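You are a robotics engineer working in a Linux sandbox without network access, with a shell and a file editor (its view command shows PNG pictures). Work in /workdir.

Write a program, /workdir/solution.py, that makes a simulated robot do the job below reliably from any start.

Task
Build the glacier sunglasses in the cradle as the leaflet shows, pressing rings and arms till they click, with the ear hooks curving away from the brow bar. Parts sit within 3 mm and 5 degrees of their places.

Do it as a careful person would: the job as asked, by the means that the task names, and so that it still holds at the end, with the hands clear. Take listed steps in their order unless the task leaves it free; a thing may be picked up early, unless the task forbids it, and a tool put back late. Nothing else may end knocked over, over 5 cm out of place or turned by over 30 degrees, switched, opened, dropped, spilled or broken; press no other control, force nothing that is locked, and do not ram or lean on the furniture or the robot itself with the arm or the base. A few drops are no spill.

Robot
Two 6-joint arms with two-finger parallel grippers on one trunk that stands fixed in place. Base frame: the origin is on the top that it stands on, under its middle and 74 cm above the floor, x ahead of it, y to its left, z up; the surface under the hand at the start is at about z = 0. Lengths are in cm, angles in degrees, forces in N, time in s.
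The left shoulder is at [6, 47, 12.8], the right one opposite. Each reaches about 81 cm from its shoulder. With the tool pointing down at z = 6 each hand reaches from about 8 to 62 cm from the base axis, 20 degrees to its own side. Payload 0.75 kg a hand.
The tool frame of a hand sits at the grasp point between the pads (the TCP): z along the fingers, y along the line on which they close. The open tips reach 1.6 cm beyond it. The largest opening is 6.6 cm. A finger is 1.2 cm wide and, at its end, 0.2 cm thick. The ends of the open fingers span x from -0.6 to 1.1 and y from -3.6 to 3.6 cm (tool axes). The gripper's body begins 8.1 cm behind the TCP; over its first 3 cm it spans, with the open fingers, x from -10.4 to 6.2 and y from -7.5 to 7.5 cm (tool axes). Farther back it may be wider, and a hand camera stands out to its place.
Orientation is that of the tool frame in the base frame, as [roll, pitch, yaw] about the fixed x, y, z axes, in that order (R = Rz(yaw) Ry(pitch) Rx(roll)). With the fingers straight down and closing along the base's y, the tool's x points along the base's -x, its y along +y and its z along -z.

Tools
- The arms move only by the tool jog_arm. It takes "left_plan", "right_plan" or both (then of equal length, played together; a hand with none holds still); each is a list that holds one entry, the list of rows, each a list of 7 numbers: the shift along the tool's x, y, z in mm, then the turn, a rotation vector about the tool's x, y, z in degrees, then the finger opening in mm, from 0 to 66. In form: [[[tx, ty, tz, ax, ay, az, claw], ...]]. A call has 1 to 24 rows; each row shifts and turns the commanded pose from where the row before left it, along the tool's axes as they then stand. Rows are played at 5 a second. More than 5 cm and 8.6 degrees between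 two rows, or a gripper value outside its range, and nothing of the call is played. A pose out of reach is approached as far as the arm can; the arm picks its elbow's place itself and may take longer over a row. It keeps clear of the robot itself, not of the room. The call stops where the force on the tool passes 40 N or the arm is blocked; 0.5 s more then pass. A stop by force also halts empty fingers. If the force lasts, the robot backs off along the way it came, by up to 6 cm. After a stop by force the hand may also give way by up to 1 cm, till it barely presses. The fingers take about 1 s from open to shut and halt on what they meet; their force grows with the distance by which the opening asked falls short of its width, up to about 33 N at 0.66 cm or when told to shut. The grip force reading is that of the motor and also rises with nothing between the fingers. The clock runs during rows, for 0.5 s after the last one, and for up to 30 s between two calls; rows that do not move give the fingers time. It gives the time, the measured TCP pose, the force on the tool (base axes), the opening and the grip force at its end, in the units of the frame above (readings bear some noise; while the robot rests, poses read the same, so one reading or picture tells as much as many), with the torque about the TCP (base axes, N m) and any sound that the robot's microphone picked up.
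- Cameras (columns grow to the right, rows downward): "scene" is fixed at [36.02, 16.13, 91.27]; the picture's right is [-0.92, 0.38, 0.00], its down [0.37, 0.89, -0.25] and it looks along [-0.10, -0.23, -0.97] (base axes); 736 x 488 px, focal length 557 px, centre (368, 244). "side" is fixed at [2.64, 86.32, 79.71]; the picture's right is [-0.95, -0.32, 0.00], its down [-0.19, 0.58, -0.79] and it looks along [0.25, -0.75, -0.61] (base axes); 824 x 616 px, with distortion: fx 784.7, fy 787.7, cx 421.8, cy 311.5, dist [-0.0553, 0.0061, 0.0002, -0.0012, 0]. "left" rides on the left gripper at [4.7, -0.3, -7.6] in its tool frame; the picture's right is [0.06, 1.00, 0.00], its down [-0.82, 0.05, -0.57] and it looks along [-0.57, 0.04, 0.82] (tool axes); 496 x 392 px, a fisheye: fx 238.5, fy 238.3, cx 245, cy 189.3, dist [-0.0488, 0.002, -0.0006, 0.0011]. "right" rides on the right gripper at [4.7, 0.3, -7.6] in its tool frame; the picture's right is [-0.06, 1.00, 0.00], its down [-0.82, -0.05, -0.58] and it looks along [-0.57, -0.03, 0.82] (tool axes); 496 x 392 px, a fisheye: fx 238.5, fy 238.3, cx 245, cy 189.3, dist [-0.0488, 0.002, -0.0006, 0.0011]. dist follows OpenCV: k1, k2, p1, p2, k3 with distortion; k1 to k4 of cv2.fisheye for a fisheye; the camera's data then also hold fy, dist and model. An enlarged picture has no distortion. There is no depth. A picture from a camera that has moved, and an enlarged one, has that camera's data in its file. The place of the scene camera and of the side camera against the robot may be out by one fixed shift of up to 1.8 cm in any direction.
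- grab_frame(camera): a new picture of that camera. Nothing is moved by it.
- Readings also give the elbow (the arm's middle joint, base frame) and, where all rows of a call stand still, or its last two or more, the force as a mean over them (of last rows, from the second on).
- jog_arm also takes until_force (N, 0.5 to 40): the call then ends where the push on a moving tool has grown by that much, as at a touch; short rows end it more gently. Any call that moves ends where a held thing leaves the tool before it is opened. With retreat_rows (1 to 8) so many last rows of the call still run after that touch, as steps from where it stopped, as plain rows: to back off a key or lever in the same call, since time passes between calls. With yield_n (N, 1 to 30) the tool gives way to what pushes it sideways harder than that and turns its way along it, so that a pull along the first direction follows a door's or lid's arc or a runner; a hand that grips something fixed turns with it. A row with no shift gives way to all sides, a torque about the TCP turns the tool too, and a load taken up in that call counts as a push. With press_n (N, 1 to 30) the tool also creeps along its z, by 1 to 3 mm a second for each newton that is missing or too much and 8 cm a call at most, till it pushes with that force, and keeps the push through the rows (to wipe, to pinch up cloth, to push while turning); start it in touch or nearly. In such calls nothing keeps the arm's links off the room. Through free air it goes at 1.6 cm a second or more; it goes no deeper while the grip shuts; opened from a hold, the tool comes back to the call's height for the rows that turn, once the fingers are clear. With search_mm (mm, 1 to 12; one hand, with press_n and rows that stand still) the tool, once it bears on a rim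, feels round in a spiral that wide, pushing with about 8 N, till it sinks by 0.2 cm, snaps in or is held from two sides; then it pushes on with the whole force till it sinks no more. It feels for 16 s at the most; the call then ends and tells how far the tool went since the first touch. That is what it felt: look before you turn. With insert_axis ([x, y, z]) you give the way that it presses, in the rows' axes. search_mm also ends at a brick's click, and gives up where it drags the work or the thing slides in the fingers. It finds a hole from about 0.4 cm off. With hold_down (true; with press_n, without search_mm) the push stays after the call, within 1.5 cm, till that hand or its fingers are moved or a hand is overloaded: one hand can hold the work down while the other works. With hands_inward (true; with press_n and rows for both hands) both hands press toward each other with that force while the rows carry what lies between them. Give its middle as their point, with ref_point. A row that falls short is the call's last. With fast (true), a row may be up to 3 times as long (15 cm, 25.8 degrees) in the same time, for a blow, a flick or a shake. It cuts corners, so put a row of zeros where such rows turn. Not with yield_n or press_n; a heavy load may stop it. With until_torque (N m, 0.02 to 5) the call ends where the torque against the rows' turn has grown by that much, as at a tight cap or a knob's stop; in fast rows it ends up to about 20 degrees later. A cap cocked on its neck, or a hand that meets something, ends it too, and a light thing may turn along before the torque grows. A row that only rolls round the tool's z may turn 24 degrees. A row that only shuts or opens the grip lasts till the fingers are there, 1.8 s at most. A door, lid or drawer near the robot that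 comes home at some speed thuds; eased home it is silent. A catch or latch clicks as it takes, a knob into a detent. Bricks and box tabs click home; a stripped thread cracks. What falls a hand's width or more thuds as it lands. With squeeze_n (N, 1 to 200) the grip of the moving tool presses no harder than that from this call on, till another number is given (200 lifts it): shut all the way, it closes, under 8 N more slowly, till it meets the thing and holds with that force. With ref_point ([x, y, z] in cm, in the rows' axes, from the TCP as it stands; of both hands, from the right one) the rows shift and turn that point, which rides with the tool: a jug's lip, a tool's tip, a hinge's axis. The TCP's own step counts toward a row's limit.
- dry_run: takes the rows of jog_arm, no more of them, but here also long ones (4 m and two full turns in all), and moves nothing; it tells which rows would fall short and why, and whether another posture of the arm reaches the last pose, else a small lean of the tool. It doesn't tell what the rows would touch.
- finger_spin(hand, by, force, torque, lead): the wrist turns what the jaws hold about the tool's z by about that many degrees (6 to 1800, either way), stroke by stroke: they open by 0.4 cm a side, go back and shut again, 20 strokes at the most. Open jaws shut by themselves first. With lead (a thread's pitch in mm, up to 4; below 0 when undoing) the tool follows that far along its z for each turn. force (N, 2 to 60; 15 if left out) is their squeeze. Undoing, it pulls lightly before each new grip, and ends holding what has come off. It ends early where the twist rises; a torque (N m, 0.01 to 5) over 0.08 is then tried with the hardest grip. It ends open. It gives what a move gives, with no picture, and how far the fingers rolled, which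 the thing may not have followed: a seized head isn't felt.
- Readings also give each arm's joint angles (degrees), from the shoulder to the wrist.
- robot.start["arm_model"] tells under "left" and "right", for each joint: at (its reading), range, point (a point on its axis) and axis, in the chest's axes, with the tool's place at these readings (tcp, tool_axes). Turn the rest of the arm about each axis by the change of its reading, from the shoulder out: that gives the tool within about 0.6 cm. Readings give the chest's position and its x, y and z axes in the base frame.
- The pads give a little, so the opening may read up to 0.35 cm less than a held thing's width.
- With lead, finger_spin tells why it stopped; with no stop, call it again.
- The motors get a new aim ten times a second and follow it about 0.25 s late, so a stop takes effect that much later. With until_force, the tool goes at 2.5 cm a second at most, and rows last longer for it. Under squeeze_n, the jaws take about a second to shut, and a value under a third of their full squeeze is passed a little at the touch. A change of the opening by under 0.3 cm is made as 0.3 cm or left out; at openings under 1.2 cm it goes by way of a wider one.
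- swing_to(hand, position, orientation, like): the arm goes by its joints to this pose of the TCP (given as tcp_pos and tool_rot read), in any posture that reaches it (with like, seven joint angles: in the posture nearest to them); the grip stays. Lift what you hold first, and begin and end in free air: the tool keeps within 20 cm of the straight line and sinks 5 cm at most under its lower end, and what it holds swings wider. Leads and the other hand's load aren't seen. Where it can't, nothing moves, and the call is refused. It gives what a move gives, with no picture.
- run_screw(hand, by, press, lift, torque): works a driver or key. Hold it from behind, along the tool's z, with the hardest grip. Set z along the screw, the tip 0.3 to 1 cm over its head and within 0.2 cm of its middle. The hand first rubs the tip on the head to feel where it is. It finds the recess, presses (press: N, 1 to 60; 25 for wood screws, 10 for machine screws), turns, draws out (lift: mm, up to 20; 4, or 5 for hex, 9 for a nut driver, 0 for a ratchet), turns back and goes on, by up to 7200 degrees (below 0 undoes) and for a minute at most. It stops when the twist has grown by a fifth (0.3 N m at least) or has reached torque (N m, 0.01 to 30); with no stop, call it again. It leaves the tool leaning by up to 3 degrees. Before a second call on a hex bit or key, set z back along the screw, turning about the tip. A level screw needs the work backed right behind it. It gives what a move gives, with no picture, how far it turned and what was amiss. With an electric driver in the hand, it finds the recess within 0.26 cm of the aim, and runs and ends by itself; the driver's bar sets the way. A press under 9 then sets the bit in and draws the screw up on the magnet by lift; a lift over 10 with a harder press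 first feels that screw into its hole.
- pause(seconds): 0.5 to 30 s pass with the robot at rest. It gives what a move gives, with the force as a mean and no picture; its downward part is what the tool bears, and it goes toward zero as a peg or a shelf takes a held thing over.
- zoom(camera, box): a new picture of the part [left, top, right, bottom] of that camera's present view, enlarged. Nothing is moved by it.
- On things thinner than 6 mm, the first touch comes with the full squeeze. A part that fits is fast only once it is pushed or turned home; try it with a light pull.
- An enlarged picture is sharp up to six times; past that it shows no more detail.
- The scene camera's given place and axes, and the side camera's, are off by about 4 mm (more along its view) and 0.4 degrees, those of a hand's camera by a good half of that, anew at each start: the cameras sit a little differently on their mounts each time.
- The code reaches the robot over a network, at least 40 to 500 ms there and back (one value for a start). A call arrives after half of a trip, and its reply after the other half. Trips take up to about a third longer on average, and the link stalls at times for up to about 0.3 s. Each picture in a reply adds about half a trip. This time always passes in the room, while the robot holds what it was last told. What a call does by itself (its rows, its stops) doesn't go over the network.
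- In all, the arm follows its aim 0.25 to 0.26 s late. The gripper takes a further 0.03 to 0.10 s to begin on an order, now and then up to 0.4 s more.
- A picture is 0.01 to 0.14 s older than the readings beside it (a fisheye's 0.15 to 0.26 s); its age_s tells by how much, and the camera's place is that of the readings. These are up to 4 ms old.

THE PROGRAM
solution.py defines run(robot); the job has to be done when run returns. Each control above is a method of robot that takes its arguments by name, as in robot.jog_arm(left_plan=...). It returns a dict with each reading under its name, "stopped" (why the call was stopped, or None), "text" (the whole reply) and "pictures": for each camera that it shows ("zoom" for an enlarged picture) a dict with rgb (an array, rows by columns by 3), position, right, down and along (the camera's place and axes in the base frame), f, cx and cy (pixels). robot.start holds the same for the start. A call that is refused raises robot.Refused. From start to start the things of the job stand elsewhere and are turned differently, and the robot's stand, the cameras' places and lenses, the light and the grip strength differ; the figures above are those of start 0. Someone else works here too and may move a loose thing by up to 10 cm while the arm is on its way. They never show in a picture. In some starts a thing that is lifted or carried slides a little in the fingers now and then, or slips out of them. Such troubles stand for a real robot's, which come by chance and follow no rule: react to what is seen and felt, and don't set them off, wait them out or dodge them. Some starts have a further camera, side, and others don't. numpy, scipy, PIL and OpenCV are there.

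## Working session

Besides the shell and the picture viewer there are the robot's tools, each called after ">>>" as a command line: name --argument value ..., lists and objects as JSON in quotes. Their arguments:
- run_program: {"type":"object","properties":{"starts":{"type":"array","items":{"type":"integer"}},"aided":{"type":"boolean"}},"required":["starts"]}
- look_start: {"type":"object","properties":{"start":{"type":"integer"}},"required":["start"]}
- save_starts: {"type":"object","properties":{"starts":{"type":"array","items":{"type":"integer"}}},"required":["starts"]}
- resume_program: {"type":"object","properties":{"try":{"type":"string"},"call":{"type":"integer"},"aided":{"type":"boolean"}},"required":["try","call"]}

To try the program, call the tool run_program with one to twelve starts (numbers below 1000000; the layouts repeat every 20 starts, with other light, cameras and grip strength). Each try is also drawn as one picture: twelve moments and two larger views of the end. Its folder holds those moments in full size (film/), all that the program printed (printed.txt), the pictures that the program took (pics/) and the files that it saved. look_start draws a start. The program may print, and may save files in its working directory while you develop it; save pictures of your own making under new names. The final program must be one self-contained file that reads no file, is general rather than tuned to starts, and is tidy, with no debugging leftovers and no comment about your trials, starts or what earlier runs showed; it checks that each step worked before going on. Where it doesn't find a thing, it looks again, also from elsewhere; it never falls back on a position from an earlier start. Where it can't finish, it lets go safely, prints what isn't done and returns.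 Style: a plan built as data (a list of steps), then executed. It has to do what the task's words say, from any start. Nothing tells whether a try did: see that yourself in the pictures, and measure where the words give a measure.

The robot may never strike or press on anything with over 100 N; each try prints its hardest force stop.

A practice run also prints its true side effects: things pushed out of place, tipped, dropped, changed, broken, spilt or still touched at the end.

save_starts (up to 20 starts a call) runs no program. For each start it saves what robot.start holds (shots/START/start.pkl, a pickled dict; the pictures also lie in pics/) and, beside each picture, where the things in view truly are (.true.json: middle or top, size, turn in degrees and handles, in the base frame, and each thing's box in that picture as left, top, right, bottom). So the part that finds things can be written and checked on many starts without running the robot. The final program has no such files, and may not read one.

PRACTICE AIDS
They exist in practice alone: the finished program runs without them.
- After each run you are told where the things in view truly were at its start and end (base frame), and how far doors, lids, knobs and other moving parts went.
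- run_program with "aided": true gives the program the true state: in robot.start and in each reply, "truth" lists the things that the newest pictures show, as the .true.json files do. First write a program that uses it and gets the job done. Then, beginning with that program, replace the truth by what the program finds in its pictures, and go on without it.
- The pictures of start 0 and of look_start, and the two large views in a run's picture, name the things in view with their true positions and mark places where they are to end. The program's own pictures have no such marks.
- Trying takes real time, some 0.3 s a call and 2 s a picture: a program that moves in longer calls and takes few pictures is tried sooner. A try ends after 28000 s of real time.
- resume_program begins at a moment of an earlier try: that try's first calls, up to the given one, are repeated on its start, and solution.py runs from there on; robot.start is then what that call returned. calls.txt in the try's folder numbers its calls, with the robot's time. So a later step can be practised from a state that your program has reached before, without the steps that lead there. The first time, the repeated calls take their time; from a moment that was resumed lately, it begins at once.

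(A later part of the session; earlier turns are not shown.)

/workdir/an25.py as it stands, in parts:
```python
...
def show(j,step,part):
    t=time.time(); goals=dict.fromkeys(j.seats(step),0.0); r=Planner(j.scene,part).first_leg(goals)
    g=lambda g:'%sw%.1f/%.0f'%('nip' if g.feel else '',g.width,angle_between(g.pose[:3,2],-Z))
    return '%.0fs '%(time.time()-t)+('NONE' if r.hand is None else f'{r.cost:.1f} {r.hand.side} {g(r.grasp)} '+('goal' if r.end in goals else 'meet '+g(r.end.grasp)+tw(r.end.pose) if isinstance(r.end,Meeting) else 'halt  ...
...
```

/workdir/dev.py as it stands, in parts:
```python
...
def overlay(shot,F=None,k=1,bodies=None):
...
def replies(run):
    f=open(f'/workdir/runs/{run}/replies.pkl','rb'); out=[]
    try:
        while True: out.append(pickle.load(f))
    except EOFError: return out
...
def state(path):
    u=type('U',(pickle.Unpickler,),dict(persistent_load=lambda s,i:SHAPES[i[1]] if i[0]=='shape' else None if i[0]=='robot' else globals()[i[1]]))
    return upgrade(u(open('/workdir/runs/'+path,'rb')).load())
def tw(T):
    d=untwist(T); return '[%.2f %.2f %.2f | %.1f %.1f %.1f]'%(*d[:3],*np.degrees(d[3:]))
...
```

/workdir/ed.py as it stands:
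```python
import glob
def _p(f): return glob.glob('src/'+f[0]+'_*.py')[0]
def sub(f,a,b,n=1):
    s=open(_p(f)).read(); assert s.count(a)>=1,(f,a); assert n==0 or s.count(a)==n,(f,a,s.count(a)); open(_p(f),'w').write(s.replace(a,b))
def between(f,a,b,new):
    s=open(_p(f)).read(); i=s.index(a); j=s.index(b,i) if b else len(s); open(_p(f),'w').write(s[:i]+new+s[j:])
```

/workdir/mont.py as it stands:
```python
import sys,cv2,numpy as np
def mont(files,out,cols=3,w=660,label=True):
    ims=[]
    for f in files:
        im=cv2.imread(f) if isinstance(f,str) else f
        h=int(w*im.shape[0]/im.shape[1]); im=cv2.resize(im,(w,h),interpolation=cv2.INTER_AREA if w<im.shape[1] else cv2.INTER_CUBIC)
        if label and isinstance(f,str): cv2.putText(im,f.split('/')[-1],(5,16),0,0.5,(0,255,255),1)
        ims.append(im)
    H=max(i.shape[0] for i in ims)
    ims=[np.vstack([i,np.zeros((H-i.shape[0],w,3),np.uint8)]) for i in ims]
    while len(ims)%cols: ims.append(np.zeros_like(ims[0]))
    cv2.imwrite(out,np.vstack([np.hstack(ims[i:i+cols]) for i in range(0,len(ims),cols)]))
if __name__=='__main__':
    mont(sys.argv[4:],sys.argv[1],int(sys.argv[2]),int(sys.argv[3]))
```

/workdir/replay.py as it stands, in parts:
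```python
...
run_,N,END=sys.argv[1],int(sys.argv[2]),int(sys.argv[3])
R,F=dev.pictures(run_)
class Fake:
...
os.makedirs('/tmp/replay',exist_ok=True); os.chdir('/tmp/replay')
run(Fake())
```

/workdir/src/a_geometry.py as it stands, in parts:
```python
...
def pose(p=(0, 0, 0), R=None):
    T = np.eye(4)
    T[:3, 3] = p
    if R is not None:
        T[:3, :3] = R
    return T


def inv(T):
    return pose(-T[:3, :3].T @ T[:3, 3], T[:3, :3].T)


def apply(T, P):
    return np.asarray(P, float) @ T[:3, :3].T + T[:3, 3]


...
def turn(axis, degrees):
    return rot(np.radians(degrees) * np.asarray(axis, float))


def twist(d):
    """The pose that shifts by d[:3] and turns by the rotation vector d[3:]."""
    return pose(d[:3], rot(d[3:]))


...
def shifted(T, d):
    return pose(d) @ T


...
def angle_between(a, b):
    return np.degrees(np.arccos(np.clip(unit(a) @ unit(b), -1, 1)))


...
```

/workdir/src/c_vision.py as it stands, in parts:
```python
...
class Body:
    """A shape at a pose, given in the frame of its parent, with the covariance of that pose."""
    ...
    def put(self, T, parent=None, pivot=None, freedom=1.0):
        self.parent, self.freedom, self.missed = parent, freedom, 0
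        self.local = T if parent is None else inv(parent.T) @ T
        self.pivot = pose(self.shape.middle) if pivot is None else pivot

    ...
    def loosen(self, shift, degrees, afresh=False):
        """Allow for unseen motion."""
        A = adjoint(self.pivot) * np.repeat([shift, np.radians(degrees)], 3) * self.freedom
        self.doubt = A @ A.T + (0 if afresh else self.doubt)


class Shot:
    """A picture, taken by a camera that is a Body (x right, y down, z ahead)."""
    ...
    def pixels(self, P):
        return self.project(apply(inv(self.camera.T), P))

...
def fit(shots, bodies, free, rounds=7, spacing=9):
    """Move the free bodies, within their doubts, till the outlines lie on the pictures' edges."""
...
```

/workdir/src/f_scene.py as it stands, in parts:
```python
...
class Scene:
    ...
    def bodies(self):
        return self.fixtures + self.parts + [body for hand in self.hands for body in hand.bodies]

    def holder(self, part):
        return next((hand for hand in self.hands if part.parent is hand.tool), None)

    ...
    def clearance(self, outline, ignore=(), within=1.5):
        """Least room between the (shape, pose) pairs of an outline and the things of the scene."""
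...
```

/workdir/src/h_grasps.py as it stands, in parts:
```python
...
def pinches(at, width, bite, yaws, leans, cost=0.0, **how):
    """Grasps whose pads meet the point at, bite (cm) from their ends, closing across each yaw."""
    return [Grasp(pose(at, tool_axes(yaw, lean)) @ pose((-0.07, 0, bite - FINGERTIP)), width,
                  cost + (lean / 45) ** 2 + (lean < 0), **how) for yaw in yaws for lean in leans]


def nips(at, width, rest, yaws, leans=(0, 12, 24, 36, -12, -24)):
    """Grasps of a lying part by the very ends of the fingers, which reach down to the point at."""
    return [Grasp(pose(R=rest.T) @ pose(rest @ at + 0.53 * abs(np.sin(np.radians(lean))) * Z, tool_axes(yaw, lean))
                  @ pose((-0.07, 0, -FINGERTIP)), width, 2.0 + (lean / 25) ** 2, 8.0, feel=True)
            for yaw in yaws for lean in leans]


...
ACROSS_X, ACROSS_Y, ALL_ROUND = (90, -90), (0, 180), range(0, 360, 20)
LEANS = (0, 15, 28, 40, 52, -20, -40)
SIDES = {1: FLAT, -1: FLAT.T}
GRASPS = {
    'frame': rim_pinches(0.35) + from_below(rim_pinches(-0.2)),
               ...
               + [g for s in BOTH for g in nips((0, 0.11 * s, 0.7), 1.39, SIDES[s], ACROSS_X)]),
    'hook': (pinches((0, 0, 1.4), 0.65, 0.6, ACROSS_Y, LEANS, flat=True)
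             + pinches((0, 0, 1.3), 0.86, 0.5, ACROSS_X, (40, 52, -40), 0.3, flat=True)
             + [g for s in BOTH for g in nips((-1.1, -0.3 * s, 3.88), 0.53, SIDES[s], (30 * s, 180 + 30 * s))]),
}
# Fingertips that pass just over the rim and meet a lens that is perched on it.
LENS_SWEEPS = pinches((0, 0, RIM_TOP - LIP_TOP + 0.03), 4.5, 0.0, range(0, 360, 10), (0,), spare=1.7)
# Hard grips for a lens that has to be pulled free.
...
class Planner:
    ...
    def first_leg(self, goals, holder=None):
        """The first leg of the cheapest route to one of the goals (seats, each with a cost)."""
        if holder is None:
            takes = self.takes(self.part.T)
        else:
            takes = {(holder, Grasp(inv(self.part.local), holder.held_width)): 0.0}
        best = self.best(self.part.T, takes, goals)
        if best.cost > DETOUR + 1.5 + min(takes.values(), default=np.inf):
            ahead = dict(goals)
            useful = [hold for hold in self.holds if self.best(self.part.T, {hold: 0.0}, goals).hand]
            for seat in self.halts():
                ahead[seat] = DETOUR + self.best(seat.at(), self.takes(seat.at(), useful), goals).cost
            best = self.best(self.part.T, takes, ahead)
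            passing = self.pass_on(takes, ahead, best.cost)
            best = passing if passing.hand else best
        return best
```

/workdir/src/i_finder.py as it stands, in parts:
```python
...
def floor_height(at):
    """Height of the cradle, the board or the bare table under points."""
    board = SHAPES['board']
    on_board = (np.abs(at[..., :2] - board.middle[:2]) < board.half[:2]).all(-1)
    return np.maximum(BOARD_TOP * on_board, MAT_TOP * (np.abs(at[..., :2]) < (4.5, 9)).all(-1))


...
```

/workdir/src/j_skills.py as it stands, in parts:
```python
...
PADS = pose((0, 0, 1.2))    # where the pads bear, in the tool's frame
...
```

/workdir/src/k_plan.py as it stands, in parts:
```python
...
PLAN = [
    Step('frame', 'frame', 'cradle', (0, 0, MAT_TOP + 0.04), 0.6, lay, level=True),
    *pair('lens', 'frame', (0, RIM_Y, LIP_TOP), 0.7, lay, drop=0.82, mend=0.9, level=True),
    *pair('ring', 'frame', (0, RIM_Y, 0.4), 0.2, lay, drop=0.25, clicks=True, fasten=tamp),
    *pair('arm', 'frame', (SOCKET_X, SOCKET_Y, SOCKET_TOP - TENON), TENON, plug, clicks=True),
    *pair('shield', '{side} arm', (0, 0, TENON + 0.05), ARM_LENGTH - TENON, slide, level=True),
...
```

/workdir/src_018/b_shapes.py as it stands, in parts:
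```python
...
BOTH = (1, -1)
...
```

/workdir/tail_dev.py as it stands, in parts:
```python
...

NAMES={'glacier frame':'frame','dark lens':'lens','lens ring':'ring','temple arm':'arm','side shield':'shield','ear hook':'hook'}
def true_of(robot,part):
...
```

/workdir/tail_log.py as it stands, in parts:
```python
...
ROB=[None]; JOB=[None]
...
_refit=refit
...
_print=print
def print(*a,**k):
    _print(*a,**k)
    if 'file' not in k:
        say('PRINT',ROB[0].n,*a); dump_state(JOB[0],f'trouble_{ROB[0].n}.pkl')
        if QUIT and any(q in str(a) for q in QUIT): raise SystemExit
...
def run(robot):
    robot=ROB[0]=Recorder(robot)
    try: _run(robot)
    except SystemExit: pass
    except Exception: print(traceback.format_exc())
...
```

View /workdir/pics/m1.png

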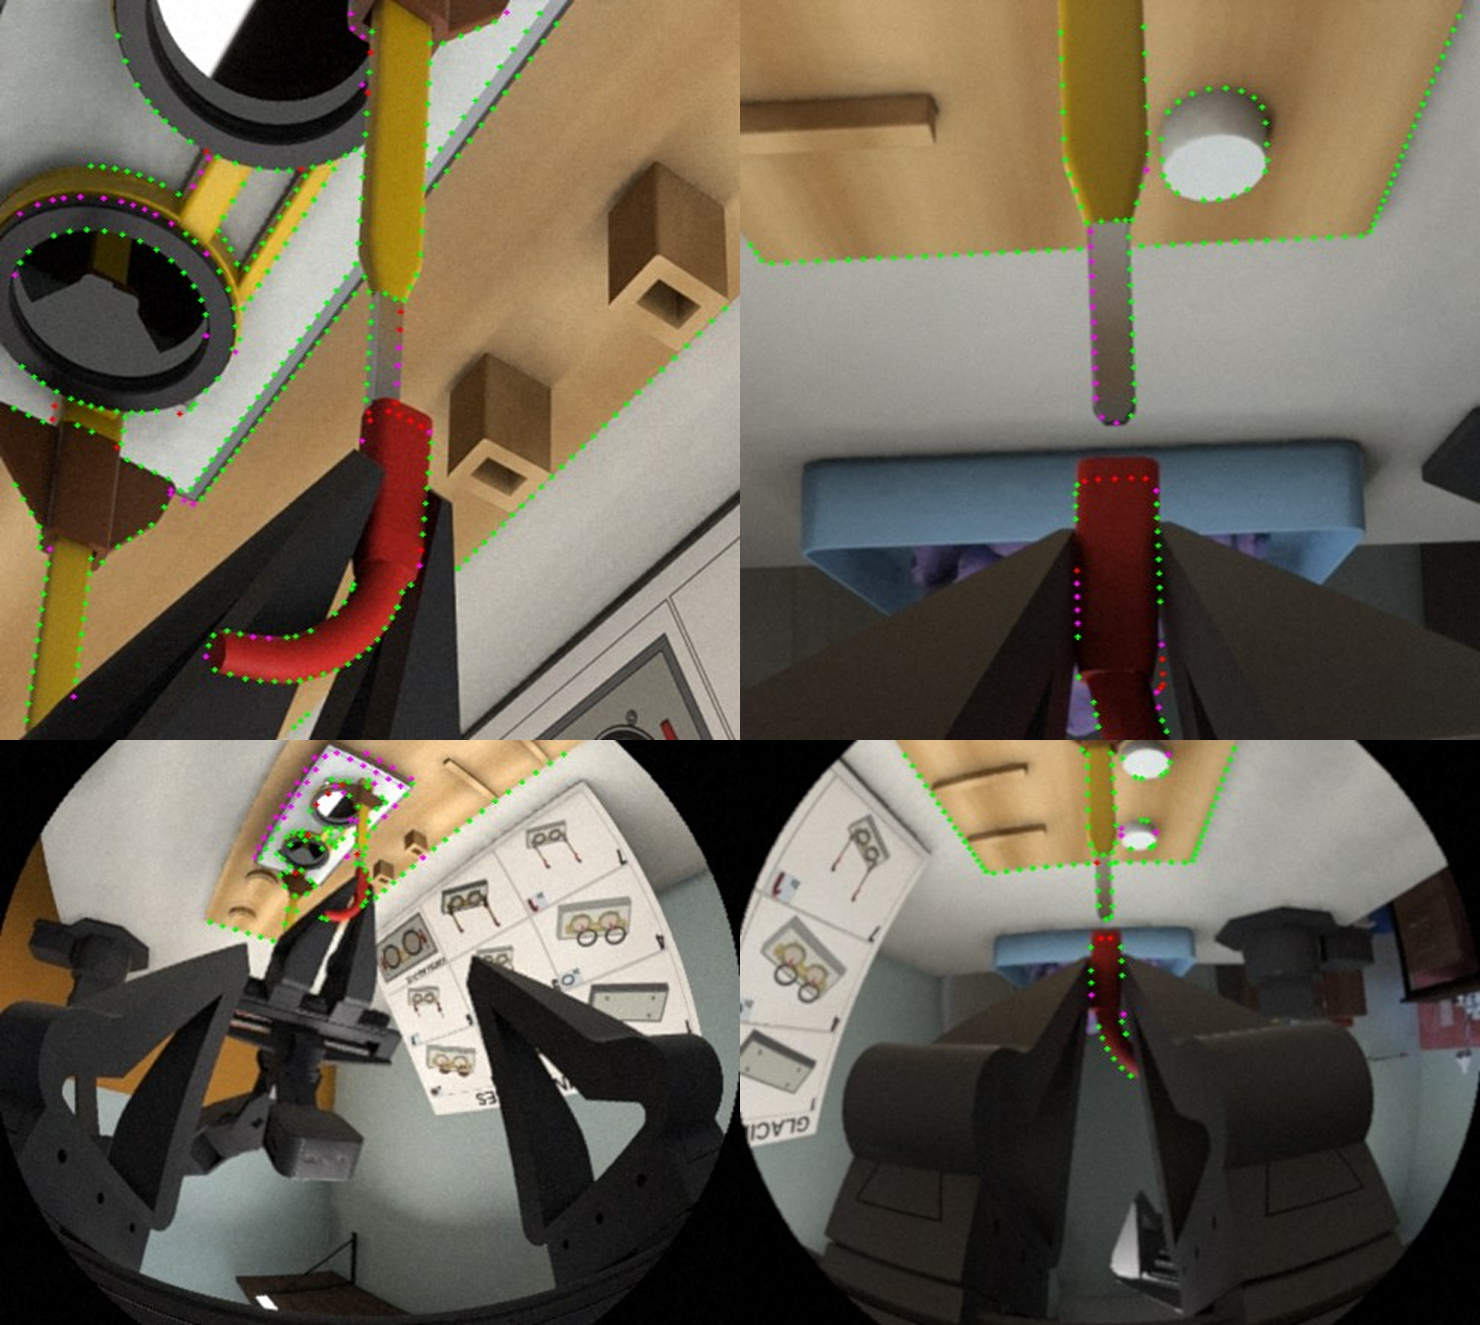

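```bash
cd /workdir && cat > an34.py <<'EOF'
from dev import *
import sys
R=replies('018_start20'); print([t for t in R[0]['truth'] if t['name'] in('ear hook','side shield','temple arm','lens ring')][::2])
def shots_of(sc):
    out=[]
    for rgb,f,c,fe,T in sc.last:
        s=Shot.__new__(Shot); s.camera=Body('camera',None,T); s.screens=[]; s.rgb=rgb.astype(np.float32); s.size=np.array(rgb.shape[1::-1]); s.f=f; s.centre=c; s.fisheye=fe; out.append(s)
    return out
ims=[]
for st in (20,23,26,28,31,38):
    L=open(f'runs/018_start{st}/dev.txt').read(); n=re.findall(r'#### right hook @(\d+)',L)[0]
    j=state(f'018_start{st}/state_{n}.pkl'); sc=j.scene; h=j.parts['left hook']; S=shots_of(sc)
    for s in S[2:]:
        im=overlay(s,sc.bodies(),2); u,v=(s.pixels(h.middle)*2).astype(int); u=np.clip(u,200,792); v=np.clip(v,250,742)
        ims.append(im[v-250:v+250,u-200:u+200])
cv2.imwrite('pics/m1.png',np.vstack([np.hstack(ims[k:k+4]) for k in (0,4,8)]))
EOF
python an34.py
```

```text
[{'name': 'side shield', 'centre': [40.8, -8.0, 2.1], 'size': [0.9, 4.5, 3.0], 'yaw': -126.0, 'tilt': 0, 'foot_top_z': [0.6, 3.6]}, {'name': 'side shield', 'centre': [38.8, -12.8, 2.1], 'size': [0.9, 4.5, 3.0], 'yaw': 121.0, 'tilt': 0, 'foot_top_z': [0.6, 3.6]}, {'name': 'lens ring', 'centre': [31.0, -13.8, 1.9], 'size': [5.3, 5.2, 0.5], 'yaw': -90.0, 'tilt': 0, 'foot_top_z': [1.6, 2.1]}, {'name': 'lens ring', 'centre': [31.0, -22.8, 1.9], 'size': [5.3, 5.2, 0.5], 'yaw': -90.0, 'tilt': 0, 'foot_top_z': [1.6, 2.1]}]
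```

View /workdir/pics/m1.png

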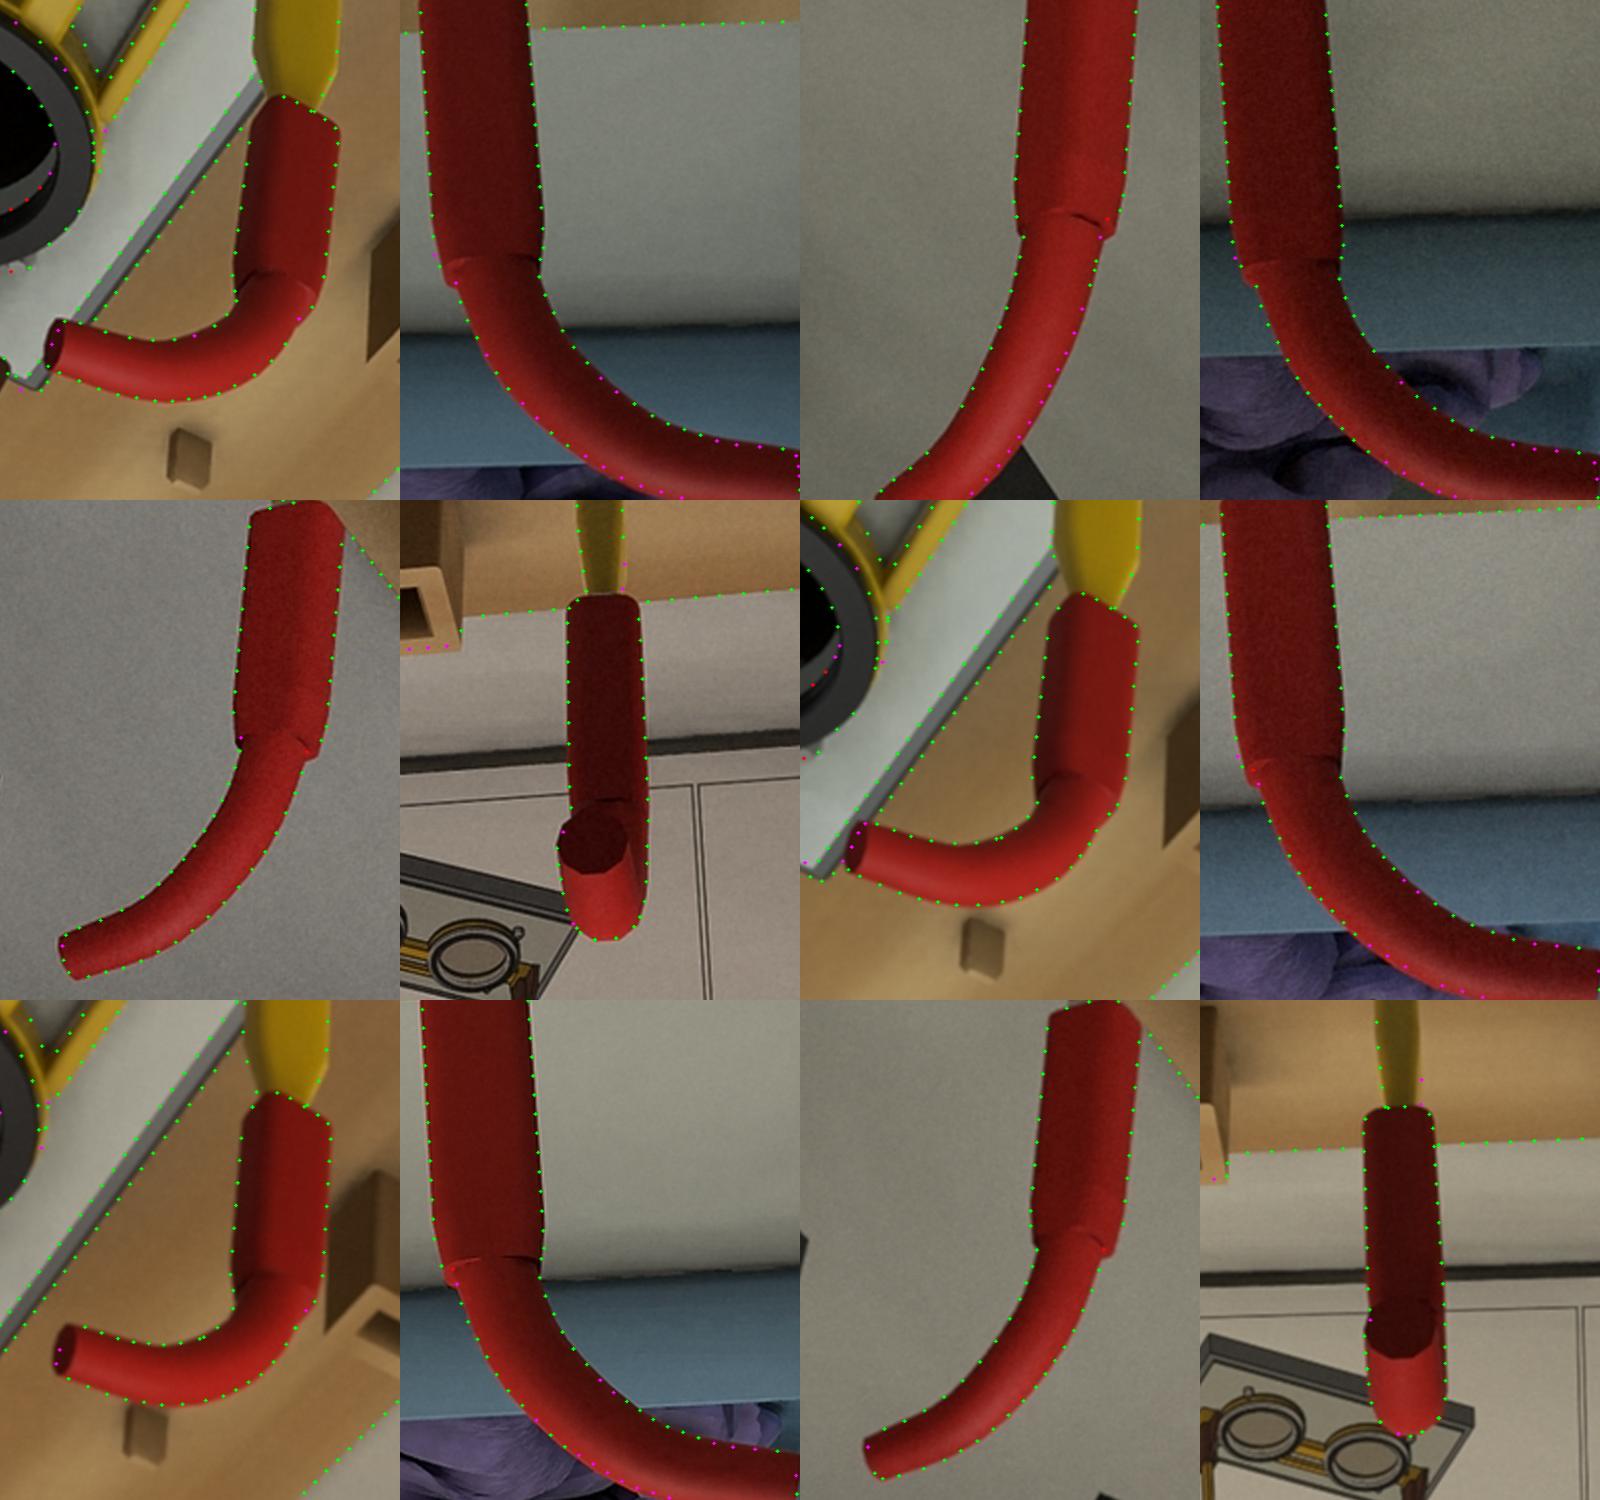

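```bash
cd /workdir && cat >> replay.py <<'EOF'
EOF
python - <<'EOF'
s=open('/workdir/replay.py').read()
s=s.replace("run(Fake())","if len(sys.argv)>4: exec(open('/workdir/'+sys.argv[4]).read())\nrun(Fake())")
open('/workdir/replay.py','w').write(s)
EOF
cat > x1.py <<'EOF'
_r=refit
def refit(shots,bodies,part,*a):
    if part.name=='hook' and part.parent.name=='tool':
        L0,D0=part.local,part.doubt; rng=np.random.default_rng(1); out=[]
        for k in range(60):
            part.local=PADS@twist(rng.normal(0,np.repeat([.2,np.radians(4)],3))*part.freedom)@inv(part.pivot)
            for play in(0.1,0.05):
                part.loosen(play,25*play,afresh=True); F=fit(shots,bodies,[part])
            out.append((F.hits*F.overall,F.hits,F.overall,tw(inv(PADS)@part.local@part.pivot),true_of(ROB[0],part)))
        out.sort(reverse=True)
        for o in out[:40:3]: _print('%.0f %d %.2f %s %s'%o)
        part.local,part.doubt=L0,D0
    return _r(shots,bodies,part,*a)
EOF
python replay.py 018_start33 1129 1172 x1.py
```

```text
63 83 0.76 [-0.15 0.01 -0.07 | -0.6 3.7 0.3] TRUE -0.2 7.4 17.8 yaw 1 tilt 3 ERR 0.1 0.0 0.3
57 77 0.74 [-0.08 -0.02 -0.07 | -0.4 3.4 0.6] TRUE -0.2 7.4 17.8 yaw 1 tilt 3 ERR 0.2 -0.0 0.3
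54 77 0.71 [-0.22 -0.03 0.03 | -0.1 -0.5 0.0] TRUE -0.2 7.4 17.8 yaw 1 tilt 3 ERR 0.2 0.1 0.3
53 75 0.71 [-0.17 0.01 -0.10 | 0.0 4.3 -0.1] TRUE -0.2 7.4 17.8 yaw 1 tilt 3 ERR 0.1 0.0 0.4
52 76 0.68 [-0.20 0.01 -0.04 | -0.2 2.5 0.3] TRUE -0.2 7.4 17.8 yaw 1 tilt 3 ERR 0.1 0.1 0.3
51 73 0.70 [-0.12 -0.01 -0.08 | -0.1 3.6 0.3] TRUE -0.2 7.4 17.8 yaw 1 tilt 3 ERR 0.2 0.0 0.3
50 71 0.70 [-0.13 -0.01 -0.09 | 0.0 3.8 0.3] TRUE -0.2 7.4 17.8 yaw 1 tilt 3 ERR 0.2 0.0 0.3
49 70 0.71 [-0.11 -0.02 -0.09 | -0.3 4.2 -0.3] TRUE -0.2 7.4 17.8 yaw 1 tilt 3 ERR 0.2 -0.0 0.3
49 70 0.70 [-0.12 -0.01 -0.08 | -0.2 3.8 0.4] TRUE -0.2 7.4 17.8 yaw 1 tilt 3 ERR 0.2 0.0 0.3
48 71 0.68 [-0.31 0.02 0.03 | -0.2 0.2 -0.1] TRUE -0.2 7.4 17.8 yaw 1 tilt 3 ERR 0.1 0.2 0.3
48 72 0.67 [-0.29 0.01 0.02 | 0.0 -0.1 0.1] TRUE -0.2 7.4 17.8 yaw 1 tilt 3 ERR 0.1 0.1 0.3
46 68 0.68 [-0.15 -0.01 -0.15 | 0.8 4.9 -0.3] TRUE -0.2 7.4 17.8 yaw 1 tilt 3 ERR 0.1 0.0 0.4
46 69 0.66 [-0.23 -0.03 0.03 | -0.1 -0.4 0.0] TRUE -0.2 7.4 17.8 yaw 1 tilt 3 ERR 0.2 0.1 0.3
43 65 0.66 [-0.13 -0.01 -0.08 | -0.3 4.0 -0.0] TRUE -0.2 7.4 17.8 yaw 1 tilt 3 ERR 0.2 0.0 0.3
```

```bash
cd /workdir && cat > x1.py <<'EOF'
_r=refit
def refit(shots,bodies,part,*a):
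    if part.name=='hook' and part.parent.name=='tool':
        L0,D0,f0=part.local,part.doubt,part.freedom; rng=np.random.default_rng(1)
        for fr in (f0,np.ones(6)):
          out=[]; part.freedom=fr
          for k in range(50):
            part.local=PADS@twist(np.r_[-.1,0,.25,0,0,0]+rng.normal(0,np.repeat([.15,np.radians(3)],3))*f0)@inv(part.pivot)
            for play in(0.1,0.05):
                part.loosen(play,25*play,afresh=True); F=fit(shots,bodies,[part])
            out.append((F.hits*F.overall,F.hits,F.overall,tw(inv(PADS)@part.local@part.pivot),true_of(ROB[0],part),part.local))
          out.sort(reverse=True,key=lambda o:o[0])
          for o in out[:12:2]: _print('%.0f %d %.2f %s %s'%o[:5])
        part.local=out[0][5]
        cv2.imwrite('/workdir/pics/m1.png',np.hstack([overlay(s,bodies,1.5) for s in shots[2:]]))
        part.local,part.doubt,part.freedom=L0,D0,f0
    return _r(shots,bodies,part,*a)
EOF
python replay.py 018_start33 1129 1172 x1.py
```

```text
57 79 0.72 [-0.17 0.01 -0.09 | -0.1 4.0 0.0] TRUE -0.2 7.4 17.8 yaw 1 tilt 3 ERR 0.1 0.0 0.3
54 77 0.71 [-0.16 0.00 -0.09 | -0.1 4.0 -0.0] TRUE -0.2 7.4 17.8 yaw 1 tilt 3 ERR 0.1 0.0 0.3
52 74 0.70 [-0.24 -0.02 0.02 | -0.0 -0.4 -0.1] TRUE -0.2 7.4 17.8 yaw 1 tilt 3 ERR 0.2 0.1 0.3
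51 73 0.70 [-0.14 -0.00 -0.08 | -0.4 3.8 -0.0] TRUE -0.2 7.4 17.8 yaw 1 tilt 3 ERR 0.2 0.0 0.3
50 73 0.69 [-0.24 -0.02 0.02 | 0.3 -0.6 0.0] TRUE -0.2 7.4 17.8 yaw 1 tilt 3 ERR 0.2 0.1 0.3
50 73 0.68 [-0.26 -0.01 0.02 | 0.1 -0.4 -0.0] TRUE -0.2 7.4 17.8 yaw 1 tilt 3 ERR 0.2 0.1 0.3
100 107 0.94 [0.03 -0.01 0.06 | -2.2 1.2 3.4] TRUE -0.2 7.4 17.8 yaw 1 tilt 3 ERR 0.2 -0.0 0.2
97 105 0.92 [0.00 -0.00 0.07 | -3.2 2.0 1.8] TRUE -0.2 7.4 17.8 yaw 1 tilt 3 ERR 0.2 -0.0 0.2
97 104 0.93 [0.02 -0.01 0.06 | -2.4 1.4 3.0] TRUE -0.2 7.4 17.8 yaw 1 tilt 3 ERR 0.2 -0.0 0.2
96 105 0.91 [0.02 -0.01 0.07 | -3.4 2.1 1.8] TRUE -0.2 7.4 17.8 yaw 1 tilt 3 ERR 0.2 -0.0 0.2
96 104 0.92 [0.02 -0.01 0.07 | -2.9 1.7 2.5] TRUE -0.2 7.4 17.8 yaw 1 tilt 3 ERR 0.2 -0.0 0.2
95 104 0.91 [0.02 -0.01 0.07 | -3.1 1.8 2.3] TRUE -0.2 7.4 17.8 yaw 1 tilt 3 ERR 0.2 -0.0 0.2
```

View /workdir/pics/m1.png

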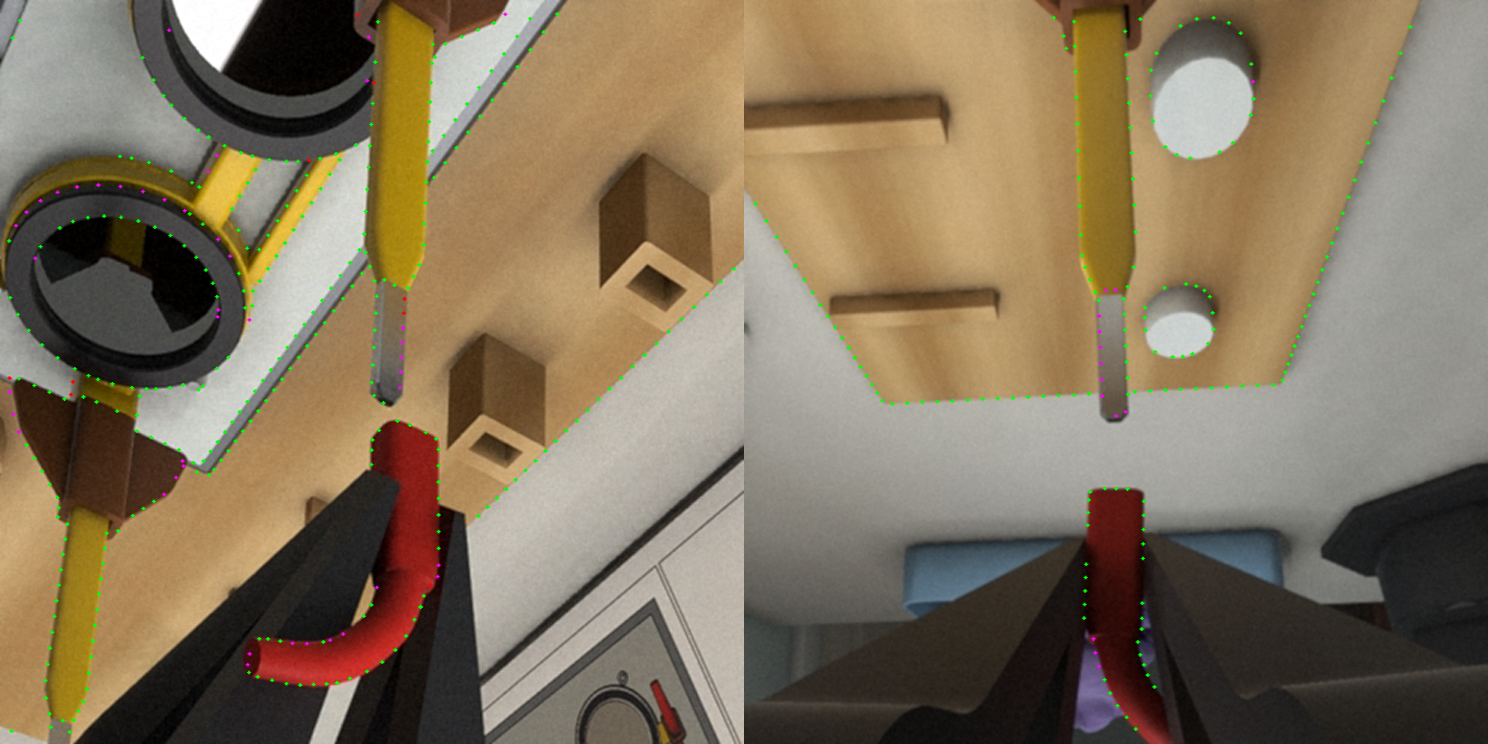

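```bash
cd /workdir && nproc && cat > x2.py <<'EOF'
_r=refit
def refit(shots,bodies,part,*a):
    if part.parent is not None and part.parent.name=='tool' and a and part.name!='frame':
        L0,D0,f0=part.local,part.doubt,part.freedom; out=[]
        for s in (0.08,0.4,1):
            part.local,part.doubt,part.freedom=L0,D0,np.array([1,.1 if s<1 else .5,1,s,1,s])
            F=_refit(shots,bodies,part,*a); R=part.T[:3,:3]
            out.append('%d %.2f y%.1f t%.1f'%(F.hits,F.overall,(np.degrees(np.arctan2(R[1,0],R[0,0]))+90)%180-90,angle_between(R[:,2],Z)))
        _print(run_[-2:],part.name,'w%.1f'%JOB[0].scene.holder(part).width,' | '.join(out),tw(inv(PADS)@part.local@part.pivot)[-16:],re.findall('yaw.*ERR',true_of(ROB[0],part))); raise SystemExit
    return _r(shots,bodies,part,*a)
overlay=lambda *a:np.zeros((2,2,3),np.uint8)
EOF
for s in 20 23 26 28 31 33 38 39; do grep "#### .*\(hook\|shield\|arm\) @" runs/018_start$s/dev.txt | awk '!s[$2 $3]++' | sed 's/.*@\([0-9]*\) .*/\1/' | while read n; do echo "018_start$s $n $((n+90)) x2.py"; done; done > jobs.txt; wc -l jobs.txt; OMP_NUM_THREADS=1 OPENBLAS_NUM_THREADS=1 timeout 560 xargs -P 4 -L 1 python replay.py < jobs.txt 2>&1 | grep -v diverged | sort -k2,3 -s | cut -c1-170
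```

```text
2
48 jobs.txt
20 arm w0.3 106 0.85 y-1.2 t1.3 | 106 0.85 y-2.4 t1.2 | 108 0.86 y-2.9 t1.3 1 | 0.5 0.2 2.0] ['yaw -1 tilt 1 ERR']
20 arm w0.3 123 0.83 y-0.6 t2.0 | 117 0.84 y0.6 t2.1 | 117 0.84 y1.3 t2.1 | -0.7 0.6 -1.9] ['yaw -1 tilt 2 ERR']
23 arm w0.3 100 0.87 y1.4 t2.0 | 104 0.92 y0.2 t2.1 | 106 0.91 y-0.6 t2.0 | -0.2 -0.3 2.2] ['yaw 2 tilt 2 ERR']
23 arm w0.3 114 0.81 y1.3 t1.7 | 123 0.83 y2.7 t1.1 | 113 0.81 y0.3 t1.7 5 | 0.2 0.6 1.0] ['yaw 2 tilt 2 ERR']
26 arm w0.3 110 0.85 y1.0 t1.0 | 111 0.83 y1.4 t1.1 | 111 0.83 y1.6 t1.1 | -0.2 0.3 -0.7] ['yaw 1 tilt 1 ERR']
26 arm w0.3 85 0.77 y-0.1 t1.0 | 86 0.79 y1.3 t1.2 | 88 0.81 y2.6 t1.2  -0.0 -0.1 -2.7] ['yaw 0 tilt 2 ERR']
28 arm w0.3 122 0.81 y1.0 t1.9 | 117 0.85 y-0.0 t2.1 | 118 0.85 y-0.5 t2.1 3 | 0.6 0.8 1.5] ['yaw 1 tilt 2 ERR']
28 arm w0.3 117 0.82 y0.3 t1.9 | 117 0.81 y1.0 t1.9 | 115 0.83 y1.3 t1.9 | -0.3 0.4 -1.1] ['yaw 1 tilt 2 ERR']
31 arm w0.3 108 0.86 y0.2 t1.1 | 109 0.87 y0.2 t1.1 | 109 0.87 y0.2 t1.1 8 | 0.0 0.5 0.1] ['yaw 0 tilt 1 ERR']
31 arm w0.3 105 0.80 y-0.1 t1.2 | 112 0.81 y1.0 t1.2 | 111 0.82 y1.9 t1.4  -0.6 -0.2 -2.3] ['yaw -1 tilt 1 ERR']
33 arm w0.3 115 0.85 y1.3 t1.0 | 115 0.85 y1.3 t1.0 | 117 0.86 y2.3 t1.0  -0.3 -0.4 -0.9] ['yaw 2 tilt 1 ERR']
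33 arm w0.3 113 0.80 y1.3 t0.1 | 115 0.82 y1.7 t0.1 | 116 0.83 y1.9 t0.1 | -0.2 1.1 -0.7] ['yaw 1 tilt 0 ERR']
38 arm w0.3 97 0.81 y1.7 t2.0 | 102 0.80 y3.0 t2.0 | 106 0.85 y-4.7 t2.1  | 1.8 -0.1 6.0] ['yaw 1 tilt 2 ERR']
38 arm w0.3 91 0.84 y1.2 t4.2 | 96 0.89 y1.0 t4.3 | 92 0.90 y3.9 t4.6  -0.0 -1.0 -2.6] ['yaw 1 tilt 5 ERR']
39 arm w0.3 113 0.86 y1.5 t1.0 | 111 0.85 y1.1 t0.9 | 111 0.85 y1.0 t0.9 4 | 0.2 0.6 0.6] ['yaw 2 tilt 1 ERR']
39 arm w0.3 110 0.80 y0.7 t0.3 | 109 0.80 y0.9 t0.3 | 109 0.80 y1.1 t0.3 | -0.1 0.3 -0.4] ['yaw 0 tilt 0 ERR']
20 hook w0.6 91 0.93 y1.5 t3.6 | 91 0.94 y1.2 t4.0 | 92 0.93 y0.8 t3.6 9 | 0.4 0.4 0.7] ['yaw 2 tilt 4 ERR']
23 hook w0.6 48 0.86 y1.6 t0.8 | 49 0.86 y1.4 t0.7 | 47 0.85 y1.6 t0.6  | -0.2 1.0 0.1] ['yaw 1 tilt 1 ERR']
26 hook w0.6 69 0.86 y-1.4 t0.9 | 69 0.87 y-1.1 t1.0 | 69 0.87 y-1.0 t1.1  | 0.0 1.1 -0.7] ['yaw -1 tilt 1 ERR']
26 hook w0.6 88 0.95 y-1.5 t3.4 | 87 0.94 y-1.4 t3.3 | 87 0.94 y-1.5 t3.3 3 | 0.3 1.1 0.0] ['yaw -1 tilt 3 ERR']
28 hook w0.6 81 0.95 y0.4 t2.8 | 83 0.97 y0.6 t2.8 | 83 0.95 y0.6 t2.6 | -0.1 0.2 -0.3] ['yaw 1 tilt 3 ERR']
31 hook w0.6 90 0.93 y-1.7 t3.7 | 79 0.85 y-1.5 t3.6 | 78 0.85 y-1.7 t2.9  -0.4 -0.3 -0.0] ['yaw -2 tilt 4 ERR']
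33 hook w0.6 77 0.94 y0.4 t2.7 | 84 0.94 y-0.2 t2.8 | 78 0.93 y0.6 t2.6  | 0.1 0.7 -0.1] ['yaw 0 tilt 3 ERR']
38 hook w0.6 78 0.94 y2.1 t2.6 | 79 0.93 y2.1 t2.1 | 77 0.93 y2.2 t2.3  -0.1 -0.8 -0.1] ['yaw 2 tilt 3 ERR']
38 hook w0.6 75 0.83 y2.0 t0.5 | 73 0.83 y2.1 t0.6 | 72 0.83 y2.2 t0.6  | 0.1 0.7 -0.3] ['yaw 2 tilt 0 ERR']
39 hook w0.6 85 0.90 y-2.0 t2.5 | 82 0.90 y-1.6 t2.8 | 83 0.91 y-1.5 t2.8  | 0.1 1.1 -0.3] ['yaw -2 tilt 3 ERR']
28 hook w0.8 98 0.88 y0.2 t0.4 | 98 0.89 y0.3 t1.7 | 97 0.89 y-0.1 t2.1  | -1.1 1.4 1.5] ['yaw 0 tilt 2 ERR']
31 hook w0.8 93 0.82 y-1.7 t2.3 | 104 0.87 y-1.5 t2.6 | 104 0.89 y-0.3 t2.9  | -2.6 2.2 0.3] ['yaw -1 tilt 2 ERR']
20 hook w0.9 88 0.79 y1.0 t3.0 | 106 0.92 y0.8 t3.2 | 106 0.92 y0.5 t3.3  | -2.9 1.3 2.5] ['yaw 2 tilt 3 ERR']
23 hook w0.9 77 0.81 y1.1 t2.3 | 94 0.95 y1.7 t2.7 | 95 0.93 y2.5 t2.7  | -2.7 1.1 0.6] ['yaw 2 tilt 2 ERR']
33 hook w0.9 84 0.79 y1.1 t0.9 | 103 0.92 y1.3 t3.5 | 104 0.91 y1.2 t3.8  | -3.1 1.8 2.3] ['yaw 1 tilt 3 ERR']
39 hook w0.9 84 0.80 y-1.6 t1.8 | 103 0.90 y-1.6 t2.9 | 104 0.90 y-2.1 t3.0  | -2.3 1.8 2.4] ['yaw -2 tilt 3 ERR']
23 shield w0.8 117 0.94 y1.3 t1.5 | 115 0.93 y1.4 t1.3 | 114 0.93 y1.5 t1.2  -0.2 -0.2 -0.4] ['yaw 2 tilt 1 ERR']
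23 shield w0.8 115 0.93 y1.6 t0.8 | 115 0.93 y1.6 t0.8 | 116 0.93 y1.6 t0.8  | -0.0 0.1 0.0] ['yaw 182 tilt 1 ERR']
31 shield w0.8 59 0.74 y0.3 t0.3 | 59 0.75 y0.2 t0.5 | 60 0.75 y0.2 t0.4  | 0.2 -0.6 0.1] ['yaw 1 tilt 0 ERR']
33 shield w0.8 56 0.77 y0.0 t0.5 | 54 0.76 y-0.1 t0.3 | 54 0.76 y-0.1 t0.5 1 | 0.5 0.2 0.1] ['yaw 0 tilt 0 ERR']
20 shield w0.9 92 0.81 y0.1 t0.7 | 90 0.80 y-0.0 t0.6 | 91 0.80 y-0.2 t0.7 | -0.2 -0.2 0.1] ['yaw 0 tilt 1 ERR']
20 shield w0.9 114 0.86 y1.0 t4.8 | 114 0.87 y0.8 t4.7 | 113 0.86 y0.8 t4.7  | 0.1 -0.6 0.2] ['yaw 181 tilt 5 ERR']
26 shield w0.9 121 0.95 y-1.2 t1.2 | 121 0.95 y-1.1 t1.3 | 121 0.95 y-1.1 t1.3  | -0.6 0.3 0.1] ['yaw 179 tilt 1 ERR']
26 shield w0.9 114 0.90 y0.4 t1.6 | 116 0.91 y0.5 t1.5 | 115 0.91 y0.4 t1.5  | -0.5 0.6 0.1] ['yaw 181 tilt 2 ERR']
28 shield w0.9 104 0.86 y-0.3 t0.4 | 104 0.86 y-0.4 t0.4 | 103 0.87 y-0.5 t0.5 | -0.0 -0.3 0.2] ['yaw -1 tilt 0 ERR']
28 shield w0.9 106 0.86 y0.7 t1.3 | 106 0.85 y0.5 t1.2 | 106 0.85 y0.5 t1.2  | 0.4 1.2 -0.1] ['yaw 0 tilt 1 ERR']
38 shield w0.9 117 0.91 y1.1 t2.1 | 118 0.91 y1.1 t2.1 | 119 0.91 y1.1 t2.1  | -0.2 0.3 0.2] ['yaw 181 tilt 2 ERR']
38 shield w0.9 48 0.81 y0.0 t2.9 | 56 0.79 y0.4 t5.3 | 57 0.81 y0.4 t5.1  -0.3 -5.2 -0.5] ['yaw 180 tilt 1 ERR']
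39 shield w0.9 105 0.91 y0.8 t0.3 | 112 0.93 y0.8 t0.4 | 112 0.93 y0.8 t0.4  | 0.6 0.6 -0.5] ['yaw 181 tilt 0 ERR']
right shield: something holds the left hand down
right shield: something holds the left hand down
right shield: the fingers do not come round the shield
```

```bash
cd /workdir && cat > e4.py <<'EOF'
from ed import *
between('h',"    'hook': (pinches","}\n# Fingertips","""    'hook': (pinches((0, 0, 1.4), 0.65, 0.6, ACROSS_Y, LEANS, flat=True)
             + pinches((0, 0, 1.3), 0.86, 0.5, ACROSS_X, (40, 52, -40), 0.8)
             + [g for s in BOTH for x, z, width, yaw in HOOK_NIPS
                for g in nips((x, -0.3 * s, z), width, SIDES[s], (yaw * s, 180 + yaw * s))]),
""")
sub('h',"GRASPS = {","HOOK_NIPS = [(-1.1, 3.88, 0.53, 30), (-1.63, 4.1, 0.49, 15), (-0.29, 3.08, 0.59, 60), (0, 0.7, 0.86, 90)]\nGRASPS = {")
sub('h','''            best = passing if passing.hand else best
''','''            best = passing if passing.hand else best
            if best.hand is None and holder is None:
                best = self.best(self.part.T, takes, dict.fromkeys(ahead, 0.0))
''')
EOF
python e4.py; cat an25.py | head -40; ls runs/018_start33/*.pkl | tail -22 | tr '\n' ' '; grep "PRINT" runs/018_start33/dev.txt
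```

```text
from dev import *
import time
def show(j,step,part):
    t=time.time(); goals=dict.fromkeys(j.seats(step),0.0); r=Planner(j.scene,part).first_leg(goals)
    g=lambda g:'%sw%.1f/%.0f'%('nip' if g.feel else '',g.width,angle_between(g.pose[:3,2],-Z))
    return '%.0fs '%(time.time()-t)+('NONE' if r.hand is None else f'{r.cost:.1f} {r.hand.side} {g(r.grasp)} '+('goal' if r.end in goals else 'meet '+g(r.end.grasp)+tw(r.end.pose) if isinstance(r.end,Meeting) else 'halt '+tw(r.end.at())))
if __name__=='__main__':
    j=state('015_start11/state_174.pkl'); f=j.parts['frame']; print(show(j,PLAN[0],f))
    for at,yaw in(((-12,5,1.2),40),((0,-2,3.8),170),((7,-15,1.8),100),((4,20,1.8),-60)):
        f.put(pose(at,turn(Z,yaw)@OVERTURNED)); print(at,show(j,PLAN[0],f))
    j=state('015_start18/state_521.pkl'); r=[p for p in j.scene.parts if p.name=='ring'][0]
    for at in((-12,5,.5),(2,-14,1.1),(3,20,1.1),(-3,0,3.1)):
        r.put(pose(at,OVERTURNED)); print(at,show(j,PLAN[3],r))
    j=state('015_start0/state_352.pkl'); p=j.parts['right lens']; seat=j.nearest_seat(PLAN[2])
    for a in range(0,180,20):
        aside=turn(Z,a)@X
        grasps = [replace(grasp, cost=10 * (aside @ seat.at()[:3, :3] @ grasp.pose[:3, 0]) ** 2) for grasp in LENS_SWEEPS]
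        takes = Planner(j.scene, p).takes(seat.at(), itertools.product(j.scene.hands, grasps)); h,g=min(takes,key=takes.get)
        print(a,h.side,round(takes[h,g],1),round(angle_between(aside,(seat.at()@g.pose)[:3,1])),end='; ')
runs/018_start33/state_1395.pkl runs/018_start33/state_1410.pkl runs/018_start33/state_1425.pkl runs/018_start33/state_175.pkl runs/018_start33/state_258.pkl runs/018_start33/state_344.pkl runs/018_start33/state_433.pkl runs/018_start33/state_515.pkl runs/018_start33/state_612.pkl runs/018_start33/state_683.pkl runs/018_start33/state_792.pkl runs/018_start33/state_975.pkl runs/018_start33/trouble_1217.pkl runs/018_start33/trouble_1335.pkl runs/018_start33/trouble_1350.pkl runs/018_start33/trouble_1365.pkl runs/018_start33/trouble_1380.pkl runs/018_start33/trouble_1395.pkl runs/018_start33/trouble_1410.pkl runs/018_start33/trouble_1425.pkl runs/018_start33/trouble_1428.pkl runs/018_start33/trouble_416.pkl PRINT 416 left ring: the ring is not in its place
PRINT 1217 left hook: the hook is not where it was
PRINT 1335 left hook: no grasp brings the hook to its place
PRINT 1350 left hook: no grasp brings the hook to its place
PRINT 1365 left hook: no grasp brings the hook to its place
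PRINT 1380 left hook: no grasp brings the hook to its place
PRINT 1395 left hook: no grasp brings the hook to its place
PRINT 1410 left hook: no grasp brings the hook to its place
PRINT 1425 left hook: no grasp brings the hook to its place
PRINT 1428 Not done: left hook.
```

```bash
cd /workdir && cat > an35.py <<'EOF'
from an25 import *
j=state('018_start33/state_1425.pkl'); h=j.parts['left hook']; print(tw(h.T)); print(show(j,PLAN[-2],h))
rng=np.random.default_rng(0)
for k in range(14):
    s=rng.choice(BOTH); R=turn(Z,rng.uniform(0,360))@SIDES[s]
    for _ in range(100):
        at=np.r_[rng.uniform(-7,8),rng.uniform(-14,14),0]; at[2]=floor_height(at)+0.33
        T=pose(at-R@np.r_[-.8,0,2.3],R); c=apply(T,h.shape.corners)
        if j.scene.clearance([(h.shape,shifted(T,.1*Z))],[h])>0.05 and np.ptp(floor_height(c))==0: break
        R=turn(Z,rng.uniform(0,360))@SIDES[s]
    h.put(T); print(at.round(1),show(j,PLAN[-2],h),flush=True)
EOF
timeout 550 python an35.py
```

```text
[-2.40 9.92 0.96 | 58.8 83.7 83.0]
8s 15.2 left nipw0.6/111 halt [-11.12 8.20 0.33 | 90.0 0.0 0.0]
[6.7 3.  0.9] 0s NONE
[ 7.  -4.   0.9] 7s 8.7 right nipw0.9/90 meet w0.7/0[-13.00 0.00 15.00 | -45.0 -0.0 -0.0]
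[ 6.4 -7.6  0.9] 7s 9.2 right nipw0.9/90 meet w0.7/0[-13.00 0.00 15.00 | -45.0 -0.0 -0.0]
[-0.4 12.7  0.9] 7s 15.1 left nipw0.5/87 meet w0.7/28[-13.00 0.00 15.00 | -29.4 57.6 -144.8]
[ 2.3 13.9  0.9] 0s 6.4 left nipw0.9/54 goal
[  7.5 -13.6   0.9] 6s 8.4 right nipw0.9/78 meet w0.7/0[-13.00 0.00 15.00 | -0.0 60.1 169.7]
[  7.  -12.9   0.9] 8s 8.8 right nipw0.9/90 meet w0.7/0[-13.00 0.00 15.00 | -0.0 -68.9 -166.3]
[  6.9 -12.1   0.9] 7s 8.8 right nipw0.9/78 meet w0.7/0[-13.00 0.00 15.00 | -39.0 0.0 0.0]
[ 7.4 -3.7  0.9] 9s 10.7 right nipw0.9/102 meet w0.7/0[-13.00 0.00 15.00 | -0.0 -77.5 -162.5]
[6.2 0.3 0.9] 8s 16.1 left nipw0.5/87 meet w0.7/28[-13.00 0.00 15.00 | -29.5 57.7 -144.8]
[6.9 7.  0.9] 8s 18.0 right nipw0.6/111 meet nipw0.9/54[-13.00 0.00 27.00 | -25.5 -36.4 -15.2]
[-5.7 13.5  0.9] 0s 7.5 left nipw0.9/54 goal
[  7.4 -12.    0.9] 8s 8.9 right nipw0.9/90 meet w0.7/0[-13.00 0.00 15.00 | -0.0 -68.9 -166.3]
[-6.1  6.3  0.9] 7s 14.4 right nipw0.6/59 halt [9.12 -24.50 1.45 | 0.0 0.0 0.0]
```

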